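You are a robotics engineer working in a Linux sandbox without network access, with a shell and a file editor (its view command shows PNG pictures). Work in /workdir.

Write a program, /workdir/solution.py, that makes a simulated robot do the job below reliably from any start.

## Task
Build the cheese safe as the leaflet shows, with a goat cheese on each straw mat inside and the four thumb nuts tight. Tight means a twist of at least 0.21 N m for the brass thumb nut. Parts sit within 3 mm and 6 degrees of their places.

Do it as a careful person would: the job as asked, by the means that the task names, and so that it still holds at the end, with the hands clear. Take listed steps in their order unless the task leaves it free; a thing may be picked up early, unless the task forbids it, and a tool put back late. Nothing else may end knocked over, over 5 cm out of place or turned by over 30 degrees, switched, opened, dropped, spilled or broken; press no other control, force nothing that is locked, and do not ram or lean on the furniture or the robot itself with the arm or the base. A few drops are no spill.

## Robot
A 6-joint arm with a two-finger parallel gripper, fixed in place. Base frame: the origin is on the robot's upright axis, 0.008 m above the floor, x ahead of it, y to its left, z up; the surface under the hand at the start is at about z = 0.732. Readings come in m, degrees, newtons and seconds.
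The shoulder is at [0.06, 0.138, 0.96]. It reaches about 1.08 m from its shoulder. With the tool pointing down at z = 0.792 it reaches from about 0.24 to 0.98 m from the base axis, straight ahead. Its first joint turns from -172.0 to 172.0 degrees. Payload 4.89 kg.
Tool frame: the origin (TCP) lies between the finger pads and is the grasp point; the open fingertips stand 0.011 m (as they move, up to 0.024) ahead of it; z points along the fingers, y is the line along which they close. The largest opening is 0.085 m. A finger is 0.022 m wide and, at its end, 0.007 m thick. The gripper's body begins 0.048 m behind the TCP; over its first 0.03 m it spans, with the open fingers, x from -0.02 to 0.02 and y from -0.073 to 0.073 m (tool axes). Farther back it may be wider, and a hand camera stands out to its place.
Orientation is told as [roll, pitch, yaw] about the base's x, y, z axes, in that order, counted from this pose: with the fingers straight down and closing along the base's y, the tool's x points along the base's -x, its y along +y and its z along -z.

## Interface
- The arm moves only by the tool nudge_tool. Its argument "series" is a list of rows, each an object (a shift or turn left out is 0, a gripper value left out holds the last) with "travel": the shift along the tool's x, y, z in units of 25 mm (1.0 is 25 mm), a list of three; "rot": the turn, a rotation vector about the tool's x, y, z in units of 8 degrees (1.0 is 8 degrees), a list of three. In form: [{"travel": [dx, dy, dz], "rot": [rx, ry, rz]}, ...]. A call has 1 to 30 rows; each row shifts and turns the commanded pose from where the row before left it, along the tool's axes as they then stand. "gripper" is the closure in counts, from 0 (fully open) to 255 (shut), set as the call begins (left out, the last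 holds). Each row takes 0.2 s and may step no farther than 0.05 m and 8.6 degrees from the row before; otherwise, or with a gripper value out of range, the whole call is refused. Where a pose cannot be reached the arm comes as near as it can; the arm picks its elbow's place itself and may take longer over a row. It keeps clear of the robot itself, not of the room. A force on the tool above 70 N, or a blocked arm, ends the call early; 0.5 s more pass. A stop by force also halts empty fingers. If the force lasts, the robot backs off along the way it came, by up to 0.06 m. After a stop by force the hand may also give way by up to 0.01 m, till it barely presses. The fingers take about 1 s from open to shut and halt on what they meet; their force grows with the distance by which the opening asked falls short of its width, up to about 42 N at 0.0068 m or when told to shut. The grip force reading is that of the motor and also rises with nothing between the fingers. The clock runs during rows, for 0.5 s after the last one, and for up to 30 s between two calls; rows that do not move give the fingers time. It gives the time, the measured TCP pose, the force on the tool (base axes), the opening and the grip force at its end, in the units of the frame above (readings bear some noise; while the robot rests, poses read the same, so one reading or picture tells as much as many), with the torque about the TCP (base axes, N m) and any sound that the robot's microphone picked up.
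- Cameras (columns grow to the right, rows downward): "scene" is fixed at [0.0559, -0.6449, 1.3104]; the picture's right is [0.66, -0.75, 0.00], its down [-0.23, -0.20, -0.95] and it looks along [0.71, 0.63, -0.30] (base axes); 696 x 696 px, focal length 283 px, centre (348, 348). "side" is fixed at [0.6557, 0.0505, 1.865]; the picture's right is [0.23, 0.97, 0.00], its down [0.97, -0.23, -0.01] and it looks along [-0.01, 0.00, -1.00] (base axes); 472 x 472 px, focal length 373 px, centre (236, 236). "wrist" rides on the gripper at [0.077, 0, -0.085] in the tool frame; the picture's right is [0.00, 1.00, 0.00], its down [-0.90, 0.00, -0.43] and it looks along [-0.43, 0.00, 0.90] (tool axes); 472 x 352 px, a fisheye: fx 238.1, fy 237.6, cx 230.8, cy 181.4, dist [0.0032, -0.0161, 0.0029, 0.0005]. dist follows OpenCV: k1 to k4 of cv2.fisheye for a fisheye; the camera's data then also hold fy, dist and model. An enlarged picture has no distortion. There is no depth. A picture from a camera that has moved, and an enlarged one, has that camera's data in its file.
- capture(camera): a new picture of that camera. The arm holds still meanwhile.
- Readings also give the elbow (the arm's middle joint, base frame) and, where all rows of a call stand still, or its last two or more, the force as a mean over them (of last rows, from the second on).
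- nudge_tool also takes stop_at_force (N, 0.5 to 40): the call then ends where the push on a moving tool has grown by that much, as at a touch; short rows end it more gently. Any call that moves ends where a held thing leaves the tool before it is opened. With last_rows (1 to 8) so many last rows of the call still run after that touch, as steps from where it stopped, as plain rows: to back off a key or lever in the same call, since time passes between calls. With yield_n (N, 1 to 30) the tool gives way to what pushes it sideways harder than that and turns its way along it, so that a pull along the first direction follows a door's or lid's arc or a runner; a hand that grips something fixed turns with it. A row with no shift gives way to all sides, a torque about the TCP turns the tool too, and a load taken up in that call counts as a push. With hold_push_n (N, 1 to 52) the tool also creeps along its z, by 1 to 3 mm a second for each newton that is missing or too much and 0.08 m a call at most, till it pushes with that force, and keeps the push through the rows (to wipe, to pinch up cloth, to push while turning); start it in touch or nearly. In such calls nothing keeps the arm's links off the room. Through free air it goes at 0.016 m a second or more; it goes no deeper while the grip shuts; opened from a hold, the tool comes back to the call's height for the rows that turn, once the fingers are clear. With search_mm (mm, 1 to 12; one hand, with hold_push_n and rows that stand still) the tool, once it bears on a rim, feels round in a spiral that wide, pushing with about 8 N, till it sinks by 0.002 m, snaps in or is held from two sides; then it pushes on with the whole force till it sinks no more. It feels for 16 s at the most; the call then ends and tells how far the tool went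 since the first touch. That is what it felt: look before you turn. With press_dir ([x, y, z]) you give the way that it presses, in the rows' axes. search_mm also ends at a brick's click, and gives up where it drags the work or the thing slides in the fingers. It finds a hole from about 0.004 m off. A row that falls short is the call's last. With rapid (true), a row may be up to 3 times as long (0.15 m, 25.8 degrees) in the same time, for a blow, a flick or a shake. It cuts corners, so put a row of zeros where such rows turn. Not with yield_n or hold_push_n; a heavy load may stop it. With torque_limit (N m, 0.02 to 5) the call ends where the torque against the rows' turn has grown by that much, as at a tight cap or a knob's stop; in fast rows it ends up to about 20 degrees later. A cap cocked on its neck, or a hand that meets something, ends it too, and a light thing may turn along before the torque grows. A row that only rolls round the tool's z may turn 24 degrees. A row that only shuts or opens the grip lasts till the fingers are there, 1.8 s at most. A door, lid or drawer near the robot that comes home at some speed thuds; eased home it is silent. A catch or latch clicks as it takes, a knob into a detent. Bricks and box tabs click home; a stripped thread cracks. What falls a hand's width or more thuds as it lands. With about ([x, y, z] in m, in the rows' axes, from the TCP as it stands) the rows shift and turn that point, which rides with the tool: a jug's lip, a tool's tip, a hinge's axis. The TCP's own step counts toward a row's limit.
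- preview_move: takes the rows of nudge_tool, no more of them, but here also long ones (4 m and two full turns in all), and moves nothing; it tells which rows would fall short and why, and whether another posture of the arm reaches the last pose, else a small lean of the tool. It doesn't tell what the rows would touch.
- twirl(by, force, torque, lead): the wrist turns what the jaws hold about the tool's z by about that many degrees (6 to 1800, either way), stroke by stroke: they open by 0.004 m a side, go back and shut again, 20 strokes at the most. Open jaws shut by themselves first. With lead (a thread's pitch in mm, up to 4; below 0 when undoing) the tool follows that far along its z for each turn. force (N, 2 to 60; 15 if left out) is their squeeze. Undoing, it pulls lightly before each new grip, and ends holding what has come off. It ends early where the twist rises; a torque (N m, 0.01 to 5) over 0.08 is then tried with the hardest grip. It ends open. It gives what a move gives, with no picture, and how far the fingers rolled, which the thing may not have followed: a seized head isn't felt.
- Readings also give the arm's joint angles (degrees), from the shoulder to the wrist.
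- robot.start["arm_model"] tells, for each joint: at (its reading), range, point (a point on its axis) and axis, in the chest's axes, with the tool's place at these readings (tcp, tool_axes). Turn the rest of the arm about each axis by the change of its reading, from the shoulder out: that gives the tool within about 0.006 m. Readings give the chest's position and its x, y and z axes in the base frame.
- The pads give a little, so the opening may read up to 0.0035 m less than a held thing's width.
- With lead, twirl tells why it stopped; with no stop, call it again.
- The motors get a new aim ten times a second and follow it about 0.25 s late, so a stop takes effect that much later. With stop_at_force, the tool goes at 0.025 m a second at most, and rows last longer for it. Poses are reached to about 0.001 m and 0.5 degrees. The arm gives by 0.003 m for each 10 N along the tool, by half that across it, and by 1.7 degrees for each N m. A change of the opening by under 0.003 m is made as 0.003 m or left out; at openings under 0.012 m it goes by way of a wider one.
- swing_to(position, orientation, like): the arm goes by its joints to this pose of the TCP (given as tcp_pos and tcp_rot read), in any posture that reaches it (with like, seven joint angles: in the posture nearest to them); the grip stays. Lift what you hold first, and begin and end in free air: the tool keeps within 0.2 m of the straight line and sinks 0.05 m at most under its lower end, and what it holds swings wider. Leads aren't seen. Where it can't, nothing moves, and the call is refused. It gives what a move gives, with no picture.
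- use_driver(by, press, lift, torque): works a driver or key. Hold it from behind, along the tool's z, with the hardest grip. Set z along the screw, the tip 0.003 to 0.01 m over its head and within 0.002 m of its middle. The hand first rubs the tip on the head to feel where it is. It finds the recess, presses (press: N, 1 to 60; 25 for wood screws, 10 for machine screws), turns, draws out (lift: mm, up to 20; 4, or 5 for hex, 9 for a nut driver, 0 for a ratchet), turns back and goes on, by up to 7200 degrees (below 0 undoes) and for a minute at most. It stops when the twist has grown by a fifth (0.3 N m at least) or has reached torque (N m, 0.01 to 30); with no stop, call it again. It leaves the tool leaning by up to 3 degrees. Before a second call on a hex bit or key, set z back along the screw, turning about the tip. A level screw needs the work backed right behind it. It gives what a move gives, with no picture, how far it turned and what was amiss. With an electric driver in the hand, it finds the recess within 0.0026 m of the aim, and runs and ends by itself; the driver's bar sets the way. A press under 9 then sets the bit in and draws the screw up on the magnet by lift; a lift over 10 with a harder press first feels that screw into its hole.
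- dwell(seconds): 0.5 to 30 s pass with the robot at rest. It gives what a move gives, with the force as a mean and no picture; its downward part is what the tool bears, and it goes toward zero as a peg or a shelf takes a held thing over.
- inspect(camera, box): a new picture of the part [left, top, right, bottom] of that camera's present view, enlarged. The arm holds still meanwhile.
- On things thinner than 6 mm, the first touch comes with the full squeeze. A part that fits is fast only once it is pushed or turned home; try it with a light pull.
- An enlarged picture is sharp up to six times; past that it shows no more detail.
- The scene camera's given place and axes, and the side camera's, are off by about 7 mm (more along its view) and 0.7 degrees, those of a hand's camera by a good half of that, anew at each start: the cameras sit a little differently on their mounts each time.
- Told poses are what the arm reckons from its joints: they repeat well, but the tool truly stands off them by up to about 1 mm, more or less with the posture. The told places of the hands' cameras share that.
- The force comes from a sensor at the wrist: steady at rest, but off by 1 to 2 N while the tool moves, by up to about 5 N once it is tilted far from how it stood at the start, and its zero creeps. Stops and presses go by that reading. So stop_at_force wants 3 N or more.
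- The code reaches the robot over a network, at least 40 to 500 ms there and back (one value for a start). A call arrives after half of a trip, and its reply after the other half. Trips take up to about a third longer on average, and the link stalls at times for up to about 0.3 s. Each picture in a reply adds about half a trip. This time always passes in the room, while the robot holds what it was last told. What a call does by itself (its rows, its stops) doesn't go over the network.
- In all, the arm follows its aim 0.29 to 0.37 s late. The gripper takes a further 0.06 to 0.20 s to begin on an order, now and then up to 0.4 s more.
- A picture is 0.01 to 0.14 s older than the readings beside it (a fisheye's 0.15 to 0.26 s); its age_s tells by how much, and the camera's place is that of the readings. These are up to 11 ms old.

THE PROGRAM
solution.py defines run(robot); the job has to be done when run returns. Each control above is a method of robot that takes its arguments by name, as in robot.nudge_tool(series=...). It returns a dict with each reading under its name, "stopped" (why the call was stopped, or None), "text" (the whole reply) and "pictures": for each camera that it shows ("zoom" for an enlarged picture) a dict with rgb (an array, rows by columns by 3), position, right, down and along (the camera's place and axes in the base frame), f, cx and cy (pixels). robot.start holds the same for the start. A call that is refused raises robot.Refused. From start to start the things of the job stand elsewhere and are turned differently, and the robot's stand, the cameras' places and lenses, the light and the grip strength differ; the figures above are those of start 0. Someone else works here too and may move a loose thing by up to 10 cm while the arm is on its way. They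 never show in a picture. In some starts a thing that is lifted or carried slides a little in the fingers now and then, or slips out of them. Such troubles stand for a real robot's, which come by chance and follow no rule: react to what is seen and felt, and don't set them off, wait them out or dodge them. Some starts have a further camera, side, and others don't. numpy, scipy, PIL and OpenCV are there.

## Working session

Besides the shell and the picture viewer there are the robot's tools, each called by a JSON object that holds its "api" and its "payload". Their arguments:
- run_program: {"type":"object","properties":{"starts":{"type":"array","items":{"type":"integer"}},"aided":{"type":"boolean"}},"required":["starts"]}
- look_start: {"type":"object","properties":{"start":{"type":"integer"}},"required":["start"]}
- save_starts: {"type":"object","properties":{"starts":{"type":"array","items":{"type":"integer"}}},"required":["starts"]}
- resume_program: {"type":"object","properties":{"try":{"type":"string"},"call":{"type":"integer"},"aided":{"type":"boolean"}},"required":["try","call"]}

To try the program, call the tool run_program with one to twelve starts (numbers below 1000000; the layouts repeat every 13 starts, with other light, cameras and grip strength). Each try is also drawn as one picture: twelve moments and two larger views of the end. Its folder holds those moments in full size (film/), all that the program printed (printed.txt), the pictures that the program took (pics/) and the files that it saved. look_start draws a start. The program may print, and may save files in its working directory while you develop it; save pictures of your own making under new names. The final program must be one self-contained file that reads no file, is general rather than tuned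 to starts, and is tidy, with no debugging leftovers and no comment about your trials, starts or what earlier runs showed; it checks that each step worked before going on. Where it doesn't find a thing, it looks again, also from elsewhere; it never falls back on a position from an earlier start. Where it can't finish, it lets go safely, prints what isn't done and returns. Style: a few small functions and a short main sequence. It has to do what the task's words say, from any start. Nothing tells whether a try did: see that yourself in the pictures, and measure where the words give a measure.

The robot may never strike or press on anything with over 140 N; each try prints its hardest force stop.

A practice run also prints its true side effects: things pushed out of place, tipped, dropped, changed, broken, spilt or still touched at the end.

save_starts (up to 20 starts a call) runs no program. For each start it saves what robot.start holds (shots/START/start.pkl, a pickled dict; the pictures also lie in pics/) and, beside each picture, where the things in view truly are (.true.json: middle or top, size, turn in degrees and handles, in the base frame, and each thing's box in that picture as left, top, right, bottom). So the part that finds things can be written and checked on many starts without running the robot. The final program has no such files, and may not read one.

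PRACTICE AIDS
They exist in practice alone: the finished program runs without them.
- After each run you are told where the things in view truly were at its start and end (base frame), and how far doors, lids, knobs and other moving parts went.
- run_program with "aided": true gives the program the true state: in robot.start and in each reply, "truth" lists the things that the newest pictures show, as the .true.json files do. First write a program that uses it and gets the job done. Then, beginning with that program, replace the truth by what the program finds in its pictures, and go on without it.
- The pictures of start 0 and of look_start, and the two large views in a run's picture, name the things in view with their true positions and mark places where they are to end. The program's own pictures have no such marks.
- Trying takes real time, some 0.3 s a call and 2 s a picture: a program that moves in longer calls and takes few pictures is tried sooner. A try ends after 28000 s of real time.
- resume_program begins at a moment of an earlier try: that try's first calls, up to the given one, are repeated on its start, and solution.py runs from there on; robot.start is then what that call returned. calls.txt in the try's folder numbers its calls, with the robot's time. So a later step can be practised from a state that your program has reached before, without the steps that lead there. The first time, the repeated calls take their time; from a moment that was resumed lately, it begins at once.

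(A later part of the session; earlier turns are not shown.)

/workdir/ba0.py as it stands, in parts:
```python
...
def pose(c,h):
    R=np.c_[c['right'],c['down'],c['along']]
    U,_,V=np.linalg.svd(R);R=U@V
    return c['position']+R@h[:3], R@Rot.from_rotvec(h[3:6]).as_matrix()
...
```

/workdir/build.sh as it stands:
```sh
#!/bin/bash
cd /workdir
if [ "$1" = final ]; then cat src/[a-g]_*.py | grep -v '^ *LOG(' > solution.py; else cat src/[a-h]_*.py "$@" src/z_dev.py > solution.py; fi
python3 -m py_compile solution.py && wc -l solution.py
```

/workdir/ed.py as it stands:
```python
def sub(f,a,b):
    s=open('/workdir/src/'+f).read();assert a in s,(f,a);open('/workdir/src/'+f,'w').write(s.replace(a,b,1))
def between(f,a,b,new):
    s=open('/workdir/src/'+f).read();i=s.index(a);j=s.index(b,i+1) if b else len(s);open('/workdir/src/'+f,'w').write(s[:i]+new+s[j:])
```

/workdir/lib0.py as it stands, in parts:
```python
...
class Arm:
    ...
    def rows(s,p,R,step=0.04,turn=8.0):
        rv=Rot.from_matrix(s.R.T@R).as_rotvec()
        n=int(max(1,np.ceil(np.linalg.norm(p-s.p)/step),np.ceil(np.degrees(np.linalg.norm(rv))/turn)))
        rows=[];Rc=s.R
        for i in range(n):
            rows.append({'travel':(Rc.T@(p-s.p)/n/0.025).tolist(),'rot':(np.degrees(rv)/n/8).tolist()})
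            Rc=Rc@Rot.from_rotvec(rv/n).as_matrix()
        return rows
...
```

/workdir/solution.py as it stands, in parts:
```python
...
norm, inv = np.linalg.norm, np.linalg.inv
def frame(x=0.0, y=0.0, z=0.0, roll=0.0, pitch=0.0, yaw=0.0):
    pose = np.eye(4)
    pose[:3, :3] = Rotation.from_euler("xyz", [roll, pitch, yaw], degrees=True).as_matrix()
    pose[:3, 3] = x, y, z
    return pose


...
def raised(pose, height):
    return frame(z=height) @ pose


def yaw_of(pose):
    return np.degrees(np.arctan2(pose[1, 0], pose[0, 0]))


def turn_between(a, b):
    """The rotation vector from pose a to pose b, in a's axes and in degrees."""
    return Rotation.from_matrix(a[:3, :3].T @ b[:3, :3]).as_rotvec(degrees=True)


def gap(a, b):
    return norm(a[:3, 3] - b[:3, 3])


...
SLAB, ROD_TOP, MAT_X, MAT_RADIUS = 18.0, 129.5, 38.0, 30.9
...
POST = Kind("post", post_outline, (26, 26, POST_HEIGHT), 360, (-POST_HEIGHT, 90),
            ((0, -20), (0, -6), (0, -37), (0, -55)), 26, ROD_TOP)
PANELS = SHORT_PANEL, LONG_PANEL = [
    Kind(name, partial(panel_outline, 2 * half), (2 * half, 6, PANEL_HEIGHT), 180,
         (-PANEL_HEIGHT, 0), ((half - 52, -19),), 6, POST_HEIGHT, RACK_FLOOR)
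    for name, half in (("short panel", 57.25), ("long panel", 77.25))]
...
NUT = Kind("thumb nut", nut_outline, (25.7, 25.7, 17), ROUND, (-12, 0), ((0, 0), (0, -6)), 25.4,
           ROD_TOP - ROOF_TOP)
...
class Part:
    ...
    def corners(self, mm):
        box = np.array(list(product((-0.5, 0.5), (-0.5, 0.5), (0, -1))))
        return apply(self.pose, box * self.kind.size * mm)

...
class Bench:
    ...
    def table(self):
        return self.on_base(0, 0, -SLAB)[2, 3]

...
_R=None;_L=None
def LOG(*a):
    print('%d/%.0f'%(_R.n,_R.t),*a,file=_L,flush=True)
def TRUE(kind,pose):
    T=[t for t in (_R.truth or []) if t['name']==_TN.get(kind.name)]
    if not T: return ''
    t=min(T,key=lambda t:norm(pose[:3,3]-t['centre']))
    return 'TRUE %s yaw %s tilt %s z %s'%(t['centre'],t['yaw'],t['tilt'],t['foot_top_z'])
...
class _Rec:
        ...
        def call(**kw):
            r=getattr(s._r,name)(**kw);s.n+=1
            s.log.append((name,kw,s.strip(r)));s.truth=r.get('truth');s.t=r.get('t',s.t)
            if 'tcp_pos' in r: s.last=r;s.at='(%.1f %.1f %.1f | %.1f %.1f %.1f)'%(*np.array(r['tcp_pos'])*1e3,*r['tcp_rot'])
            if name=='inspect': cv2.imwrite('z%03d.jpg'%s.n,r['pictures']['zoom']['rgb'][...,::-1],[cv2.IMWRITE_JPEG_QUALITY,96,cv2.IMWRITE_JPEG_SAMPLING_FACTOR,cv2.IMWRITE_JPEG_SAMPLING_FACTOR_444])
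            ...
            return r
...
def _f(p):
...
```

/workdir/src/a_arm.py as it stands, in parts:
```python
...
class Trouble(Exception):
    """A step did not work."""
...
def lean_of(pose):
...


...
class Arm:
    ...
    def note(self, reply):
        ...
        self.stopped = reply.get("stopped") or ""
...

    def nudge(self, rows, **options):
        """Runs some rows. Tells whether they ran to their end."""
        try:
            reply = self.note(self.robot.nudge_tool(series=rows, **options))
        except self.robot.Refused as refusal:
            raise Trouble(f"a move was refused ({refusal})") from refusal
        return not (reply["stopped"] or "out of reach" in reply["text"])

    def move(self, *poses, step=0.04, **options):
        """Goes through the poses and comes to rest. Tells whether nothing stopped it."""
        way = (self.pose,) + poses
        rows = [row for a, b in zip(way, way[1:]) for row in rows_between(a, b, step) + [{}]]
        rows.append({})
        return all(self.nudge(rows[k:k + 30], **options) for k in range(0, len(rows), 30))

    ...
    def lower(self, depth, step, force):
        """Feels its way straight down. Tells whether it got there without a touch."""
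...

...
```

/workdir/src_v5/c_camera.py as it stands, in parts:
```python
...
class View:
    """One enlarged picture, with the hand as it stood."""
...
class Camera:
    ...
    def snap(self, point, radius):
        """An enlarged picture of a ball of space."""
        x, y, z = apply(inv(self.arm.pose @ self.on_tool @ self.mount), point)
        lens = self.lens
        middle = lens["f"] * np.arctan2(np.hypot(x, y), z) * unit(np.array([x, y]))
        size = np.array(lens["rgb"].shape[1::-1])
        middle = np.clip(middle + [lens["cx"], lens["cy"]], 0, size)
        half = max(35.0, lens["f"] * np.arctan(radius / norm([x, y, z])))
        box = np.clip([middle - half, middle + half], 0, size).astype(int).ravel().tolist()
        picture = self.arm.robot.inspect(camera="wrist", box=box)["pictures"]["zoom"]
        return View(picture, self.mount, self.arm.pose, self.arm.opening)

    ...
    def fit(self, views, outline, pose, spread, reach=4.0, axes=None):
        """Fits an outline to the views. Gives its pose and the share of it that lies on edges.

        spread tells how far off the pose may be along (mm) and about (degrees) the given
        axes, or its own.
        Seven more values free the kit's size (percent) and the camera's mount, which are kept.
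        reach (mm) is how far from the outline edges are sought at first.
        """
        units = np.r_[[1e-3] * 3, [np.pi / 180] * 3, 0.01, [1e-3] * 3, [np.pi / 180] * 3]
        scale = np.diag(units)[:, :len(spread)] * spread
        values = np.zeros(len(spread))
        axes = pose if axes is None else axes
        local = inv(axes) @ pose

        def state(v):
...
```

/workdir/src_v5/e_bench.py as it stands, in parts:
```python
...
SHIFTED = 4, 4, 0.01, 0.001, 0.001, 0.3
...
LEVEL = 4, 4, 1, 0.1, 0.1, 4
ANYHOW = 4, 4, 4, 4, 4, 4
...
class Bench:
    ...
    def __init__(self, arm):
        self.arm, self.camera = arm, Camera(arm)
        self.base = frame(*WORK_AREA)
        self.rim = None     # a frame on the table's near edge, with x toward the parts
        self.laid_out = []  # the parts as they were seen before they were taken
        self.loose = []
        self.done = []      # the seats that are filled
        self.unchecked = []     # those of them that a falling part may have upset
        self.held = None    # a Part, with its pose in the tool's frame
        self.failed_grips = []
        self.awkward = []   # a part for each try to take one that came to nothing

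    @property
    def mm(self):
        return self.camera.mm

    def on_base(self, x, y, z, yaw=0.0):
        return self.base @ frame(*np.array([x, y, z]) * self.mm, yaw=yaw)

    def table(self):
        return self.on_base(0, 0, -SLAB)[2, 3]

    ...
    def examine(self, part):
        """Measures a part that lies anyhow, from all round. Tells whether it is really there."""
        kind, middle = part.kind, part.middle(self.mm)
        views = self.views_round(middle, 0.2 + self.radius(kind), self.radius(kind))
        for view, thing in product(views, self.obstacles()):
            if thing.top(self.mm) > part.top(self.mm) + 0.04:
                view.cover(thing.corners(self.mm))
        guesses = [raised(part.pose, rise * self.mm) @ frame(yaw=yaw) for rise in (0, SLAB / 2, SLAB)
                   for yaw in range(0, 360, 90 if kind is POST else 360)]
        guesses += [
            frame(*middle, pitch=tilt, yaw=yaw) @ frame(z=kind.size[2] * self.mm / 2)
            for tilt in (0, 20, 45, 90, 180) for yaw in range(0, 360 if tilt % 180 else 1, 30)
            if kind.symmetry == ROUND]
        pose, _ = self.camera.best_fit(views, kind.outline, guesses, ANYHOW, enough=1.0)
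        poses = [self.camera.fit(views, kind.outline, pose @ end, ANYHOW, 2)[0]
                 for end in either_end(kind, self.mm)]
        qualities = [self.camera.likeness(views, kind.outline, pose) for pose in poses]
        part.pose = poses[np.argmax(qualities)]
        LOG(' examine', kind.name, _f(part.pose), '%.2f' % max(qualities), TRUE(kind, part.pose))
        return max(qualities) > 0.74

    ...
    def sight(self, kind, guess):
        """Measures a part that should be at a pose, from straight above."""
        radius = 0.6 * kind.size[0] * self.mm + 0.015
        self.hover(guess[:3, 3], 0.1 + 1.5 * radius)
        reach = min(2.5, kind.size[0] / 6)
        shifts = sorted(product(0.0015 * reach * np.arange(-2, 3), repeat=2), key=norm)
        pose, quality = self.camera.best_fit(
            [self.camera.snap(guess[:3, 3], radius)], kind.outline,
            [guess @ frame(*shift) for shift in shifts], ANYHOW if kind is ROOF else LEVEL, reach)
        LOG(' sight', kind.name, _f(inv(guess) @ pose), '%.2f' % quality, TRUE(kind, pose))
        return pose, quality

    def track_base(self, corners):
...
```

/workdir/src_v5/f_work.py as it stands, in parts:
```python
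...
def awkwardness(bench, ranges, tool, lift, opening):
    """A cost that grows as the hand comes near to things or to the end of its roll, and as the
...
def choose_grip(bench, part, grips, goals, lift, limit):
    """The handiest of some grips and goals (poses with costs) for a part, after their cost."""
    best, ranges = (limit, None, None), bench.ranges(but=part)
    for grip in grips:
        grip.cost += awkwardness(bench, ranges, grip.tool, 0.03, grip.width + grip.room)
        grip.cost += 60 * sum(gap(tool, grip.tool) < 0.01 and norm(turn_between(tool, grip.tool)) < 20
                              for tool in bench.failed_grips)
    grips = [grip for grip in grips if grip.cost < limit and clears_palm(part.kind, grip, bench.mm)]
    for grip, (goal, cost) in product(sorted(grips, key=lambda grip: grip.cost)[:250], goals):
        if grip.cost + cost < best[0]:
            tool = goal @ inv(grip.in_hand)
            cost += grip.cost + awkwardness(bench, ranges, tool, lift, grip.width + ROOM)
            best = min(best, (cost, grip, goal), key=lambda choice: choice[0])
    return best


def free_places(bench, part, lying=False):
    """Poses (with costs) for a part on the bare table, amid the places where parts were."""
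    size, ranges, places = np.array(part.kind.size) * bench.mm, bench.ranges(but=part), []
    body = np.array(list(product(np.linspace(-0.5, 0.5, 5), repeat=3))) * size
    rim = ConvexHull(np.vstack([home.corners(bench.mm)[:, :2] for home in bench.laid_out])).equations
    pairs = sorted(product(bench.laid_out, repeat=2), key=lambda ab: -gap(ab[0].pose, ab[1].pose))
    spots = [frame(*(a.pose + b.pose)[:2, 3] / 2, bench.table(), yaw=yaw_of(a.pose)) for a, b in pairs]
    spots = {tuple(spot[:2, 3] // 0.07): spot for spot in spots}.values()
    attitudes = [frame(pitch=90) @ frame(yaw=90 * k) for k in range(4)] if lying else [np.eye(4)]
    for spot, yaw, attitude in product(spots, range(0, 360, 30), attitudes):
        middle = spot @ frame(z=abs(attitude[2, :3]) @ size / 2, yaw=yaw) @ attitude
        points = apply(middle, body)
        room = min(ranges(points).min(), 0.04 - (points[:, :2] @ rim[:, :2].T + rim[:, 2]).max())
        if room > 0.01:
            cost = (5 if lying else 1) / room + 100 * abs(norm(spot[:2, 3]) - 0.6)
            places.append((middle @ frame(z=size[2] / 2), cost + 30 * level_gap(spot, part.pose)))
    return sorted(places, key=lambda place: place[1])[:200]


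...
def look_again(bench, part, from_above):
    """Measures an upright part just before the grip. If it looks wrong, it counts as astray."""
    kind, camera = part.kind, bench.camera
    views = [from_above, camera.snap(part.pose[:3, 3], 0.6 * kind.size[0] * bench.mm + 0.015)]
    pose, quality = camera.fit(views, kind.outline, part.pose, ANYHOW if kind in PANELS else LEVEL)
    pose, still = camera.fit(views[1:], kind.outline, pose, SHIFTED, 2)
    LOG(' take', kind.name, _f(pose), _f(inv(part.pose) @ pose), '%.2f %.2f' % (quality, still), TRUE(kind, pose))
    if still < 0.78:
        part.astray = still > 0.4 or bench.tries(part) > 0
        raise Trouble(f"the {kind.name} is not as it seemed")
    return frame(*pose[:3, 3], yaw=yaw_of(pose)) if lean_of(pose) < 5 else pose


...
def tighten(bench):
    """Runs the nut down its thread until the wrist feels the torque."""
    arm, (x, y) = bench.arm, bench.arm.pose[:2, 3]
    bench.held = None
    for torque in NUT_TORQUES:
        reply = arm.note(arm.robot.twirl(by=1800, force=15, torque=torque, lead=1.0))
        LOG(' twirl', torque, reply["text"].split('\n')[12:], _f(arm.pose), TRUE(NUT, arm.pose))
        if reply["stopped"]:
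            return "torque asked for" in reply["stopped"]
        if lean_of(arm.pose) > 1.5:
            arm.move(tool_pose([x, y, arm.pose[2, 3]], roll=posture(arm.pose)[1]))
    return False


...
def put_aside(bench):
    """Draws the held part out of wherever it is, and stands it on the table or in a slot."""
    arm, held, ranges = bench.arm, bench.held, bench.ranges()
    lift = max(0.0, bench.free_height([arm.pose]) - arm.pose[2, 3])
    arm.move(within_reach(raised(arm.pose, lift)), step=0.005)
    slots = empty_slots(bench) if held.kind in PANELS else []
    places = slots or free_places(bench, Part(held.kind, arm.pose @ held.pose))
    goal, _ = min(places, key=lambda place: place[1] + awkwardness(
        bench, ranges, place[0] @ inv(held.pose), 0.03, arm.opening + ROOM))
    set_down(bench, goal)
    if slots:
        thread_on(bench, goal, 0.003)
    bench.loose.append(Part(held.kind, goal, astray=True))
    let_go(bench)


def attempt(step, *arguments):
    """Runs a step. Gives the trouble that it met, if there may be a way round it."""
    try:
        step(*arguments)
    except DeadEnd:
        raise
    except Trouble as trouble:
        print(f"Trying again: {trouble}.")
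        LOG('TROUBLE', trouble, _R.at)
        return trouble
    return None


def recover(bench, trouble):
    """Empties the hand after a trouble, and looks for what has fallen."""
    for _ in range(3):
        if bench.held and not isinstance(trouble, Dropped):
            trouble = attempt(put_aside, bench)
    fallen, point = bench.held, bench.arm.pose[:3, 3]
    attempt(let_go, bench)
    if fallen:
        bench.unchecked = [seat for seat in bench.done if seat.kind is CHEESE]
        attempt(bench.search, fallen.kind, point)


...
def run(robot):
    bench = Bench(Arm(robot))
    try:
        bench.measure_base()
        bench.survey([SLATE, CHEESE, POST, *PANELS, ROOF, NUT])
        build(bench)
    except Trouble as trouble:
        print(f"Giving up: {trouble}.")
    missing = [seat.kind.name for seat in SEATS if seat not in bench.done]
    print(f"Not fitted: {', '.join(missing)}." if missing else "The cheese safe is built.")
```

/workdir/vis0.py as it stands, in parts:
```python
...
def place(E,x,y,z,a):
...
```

```bash
cd /workdir && cat ed.py && python3 - <<'E'
from ed import *
between('a_arm.py','''    def nudge(self, rows, **options):''','''    def move(self, *poses''','''    def call(self, control, **arguments):
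        try:
            return control(**arguments)
        except self.robot.Refused as refusal:
            raise Trouble(f"the robot refused a call ({refusal})") from refusal

    def nudge(self, rows, **options):
        """Runs some rows. Tells whether they ran to their end."""
        reply = self.note(self.call(self.robot.nudge_tool, series=rows, **options))
        return not (reply["stopped"] or "out of reach" in reply["text"])

    def twirl(self, torque):
        """Screws the held nut on by up to five turns. Tells why it stopped, if it did."""
        self.note(self.call(self.robot.twirl, by=1800, force=15, torque=torque, lead=1.0))
        return self.stopped

    def picture(self, box):
        return self.call(self.robot.inspect, camera="wrist", box=box)["pictures"]["zoom"]

''')
sub('c_camera.py','''        picture = self.arm.robot.inspect(camera="wrist", box=box)["pictures"]["zoom"]
        return View(picture, self.mount''','''        return View(self.arm.picture(box), self.mount''')
between('f_work.py','''        reply = arm.note(arm.robot.twirl(''','''        if lean_of(arm.pose) > 1.5:''','''        stop = arm.twirl(torque)
        LOG(' twirl', torque, _R.last["text"].split('\\n')[12:], _f(arm.pose), TRUE(NUT, arm.pose))
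        if stop:
            return "torque asked for" in stop
''')
sub('f_work.py','''    goal, _ = min(places, key=lambda place: place[1] + awkwardness(''','''    if not places:
        raise Trouble(f"there is no room for the {held.kind.name} on the table")
    goal, _ = min(places, key=lambda place: place[1] + awkwardness(''')
sub('f_work.py','''def attempt(step, *arguments):''','''def touch_down(bench):
    """Lowers the held part onto whatever is under it."""
    bench.arm.lower(bench.arm.pose[2, 3] - bench.table(), 0.002, 4)


def attempt(step, *arguments):''')
sub('f_work.py','''    for _ in range(3):
        if bench.held and not isinstance(trouble, Dropped):
            trouble = attempt(put_aside, bench)''','''    for step in (put_aside, put_aside, put_aside, touch_down):
        if bench.held and not isinstance(trouble, Dropped):
            trouble = attempt(step, bench)''')
E
./build.sh final; awk 'length>100{print FILENAME":"FNR": "$0}' solution.py; python3 -m pyflakes solution.py 2>&1 | head; python3 - <<'E'
import ast,re,collections
s=open('/workdir/solution.py').read();t=ast.parse(s)
cnt=collections.Counter(re.findall(r'\w+',s))
for n in ast.walk(t):
    if isinstance(n,(ast.FunctionDef,ast.ClassDef)) and cnt[n.name]<2: print('unused def',n.name)
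    if isinstance(n,ast.FunctionDef):
        st={x.id for x in ast.walk(n) if isinstance(x,ast.Name) and isinstance(x.ctx,ast.Store)}|{a.arg for a in n.args.args}
        ld={x.id for x in ast.walk(n) if isinstance(x,ast.Name) and isinstance(x.ctx,ast.Load)}
        if st-ld-{'_','self'}: print(n.name,st-ld)
        if n.end_lineno-n.lineno>28: print('long',n.name,n.end_lineno-n.lineno)
ld={x.id for x in ast.walk(t) if isinstance(x,ast.Name) and isinstance(x.ctx,ast.Load)}
print({x.id for n in t.body if isinstance(n,ast.Assign) for x in ast.walk(n) if isinstance(x,ast.Name)}-ld)
E
```

```text
def sub(f,a,b):
    s=open('/workdir/src/'+f).read();assert a in s,(f,a);open('/workdir/src/'+f,'w').write(s.replace(a,b,1))
def between(f,a,b,new):
    s=open('/workdir/src/'+f).read();i=s.index(a);j=s.index(b,i+1) if b else len(s);open('/workdir/src/'+f,'w').write(s[:i]+new+s[j:])
1670 solution.py
solution.py:640:         qualities = [self.fit([view], outline, pose, (1, 1, 1, 0.1, 0.1, 0.1), 1)[1] for view in views]
solution.py:659:     return errors[-1], (errors[:-1] - errors[-1]).T * 1e3, strength[seen], np.full(seen.sum(), width)
solution.py:968:         guesses = [raised(part.pose, rise * self.mm) @ frame(yaw=yaw) for rise in (0, SLAB / 2, SLAB)
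solution.py:1231:         grip.cost += 60 * sum(gap(tool, grip.tool) < 0.01 and norm(turn_between(tool, grip.tool)) < 20
solution.py:1246:     rim = ConvexHull(np.vstack([home.corners(bench.mm)[:, :2] for home in bench.laid_out])).equations
solution.py:1248:     spots = [frame(*(a.pose + b.pose)[:2, 3] / 2, bench.table(), yaw=yaw_of(a.pose)) for a, b in pairs]
solution.py:1317:     """The cost and the level motions that bring a panel, and the hand on it, to the table's edge."""
python3.13: No module named pyflakes
rim_outline {'_eye'}
long fallen_parts 29
look_again {'quality'}
long fit 33
set()
```

```bash
cd /workdir && python3 - <<'E'
from ed import *
sub('c_camera.py','''        qualities = [self.fit([view], outline, pose, (1, 1, 1, 0.1, 0.1, 0.1), 1)[1] for view in views]
''','''        spread = 1, 1, 1, 0.1, 0.1, 0.1
        qualities = [self.fit([view], outline, pose, spread, 1)[1] for view in views]
''')
sub('c_camera.py','''    return errors[-1], (errors[:-1] - errors[-1]).T * 1e3, strength[seen], np.full(seen.sum(), width)
''','''    slopes = (errors[:-1] - errors[-1]).T * 1e3
    return errors[-1], slopes, strength[seen], np.full(seen.sum(), width)
''')
between('c_camera.py','''        spread tells how far off''','''        reach (mm) is how far''','''        spread tells how far off the pose may be along (mm) and about (degrees) the given axes,
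        or its own. Seven more values free the kit's size (percent) and the camera's mount.
''')
between('e_bench.py','''        guesses = [raised(part.pose, rise''','''        guesses += [''','''        guesses = [raised(part.pose, rise * self.mm) @ frame(yaw=yaw)
                   for rise in (0, SLAB / 2, SLAB)
                   for yaw in range(0, 360, 90 if kind is POST else 360)]
''')
between('e_bench.py','''        self.rim = None ''','''
    @property''','''        self.rim = None         # a frame on the table's near edge, with x toward the parts
        self.laid_out = []      # the parts as they were seen before they were taken
        self.loose = []         # the parts that lie about now
        self.done = []          # the seats that are filled
        self.unchecked = []     # those of them that a falling part may have upset
        self.held = None        # a Part, with its pose in the tool's frame
        self.failed_grips = []  # tool poses that did not get hold of a part
        self.awkward = []       # a part for each try to take one that came to nothing
''')
between('f_work.py','''        grip.cost += 60 * sum(''','''    grips = [grip for grip in grips if grip.cost''','''        grip.cost += 60 * sum(norm(turn_between(tool, grip.tool)) < 20
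                              for tool in bench.failed_grips if gap(tool, grip.tool) < 0.01)
''')
between('f_work.py','''    rim = ConvexHull(np.vstack''','''    spots = {tuple(''','''    corners = np.vstack([home.corners(bench.mm) for home in bench.laid_out])
    rim = ConvexHull(corners[:, :2]).equations
    pairs = product([home.pose for home in bench.laid_out], repeat=2)
    spots = [frame(*(a + b)[:2, 3] / 2, bench.table(), yaw=yaw_of(a))
             for a, b in sorted(pairs, key=lambda pair: -gap(*pair))]
''')
sub('f_work.py','''"""The cost and the level motions that bring a panel, and the hand on it, to the table's edge."""''','''"""The cost and the level motions of a panel's way, under the hand, to the table's edge."""''')
sub('f_work.py','''    pose, quality = camera.fit(views, kind.outline, part.pose, ANYHOW if kind in PANELS else LEVEL)
    pose, still = camera.fit(views[1:], kind.outline, pose, SHIFTED, 2)''','''    pose, _ = camera.fit(views, kind.outline, part.pose, ANYHOW if kind in PANELS else LEVEL)
    pose, quality = camera.fit(views[1:], kind.outline, pose, SHIFTED, 2)''')
sub('f_work.py',"""'%.2f %.2f' % (quality, still), TRUE(kind, pose))
    if still < 0.78:
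        part.astray = still > 0.4""","""'%.2f' % quality, TRUE(kind, pose))
    if quality < 0.78:
        part.astray = quality > 0.4""")
sub('f_work.py','''        print(f"Giving up: {trouble}.")
''','''        print(f"Giving up: {trouble}.")
        attempt(let_go, bench)
''')
E
./build.sh final; awk 'length>100{print FILENAME":"FNR": "$0}' solution.py; tail -c 200 solution.py | cat -A | tail -5; ./build.sh
```

```text
1675 solution.py
        attempt(let_go, bench)$
    missing = [seat.kind.name for seat in SEATS if seat not in bench.done]$
    print(f"Not fitted: {', '.join(missing)}." if missing else "The cheese safe is built.")$
$
$
1772 solution.py
```

```bash
cd /workdir && sed -i "s|grep -v '^ \*LOG(' > solution.py|grep -v '^ *LOG(' \| python3 -c 'import sys;print(sys.stdin.read().rstrip())' > solution.py|" build.sh && cat build.sh && ./build.sh final && tail -n 2 solution.py | cut -c1-40 && ./build.sh
```

```text
#!/bin/bash
cd /workdir
if [ "$1" = final ]; then cat src/[a-g]_*.py | grep -v '^ *LOG(' | python3 -c 'import sys;print(sys.stdin.read().rstrip())' > solution.py; else cat src/[a-h]_*.py "$@" src/z_dev.py > solution.py; fi
python3 -m py_compile solution.py && wc -l solution.py
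1673 solution.py
    missing = [seat.kind.name for seat i
    print(f"Not fitted: {', '.join(missi
1772 solution.py
```

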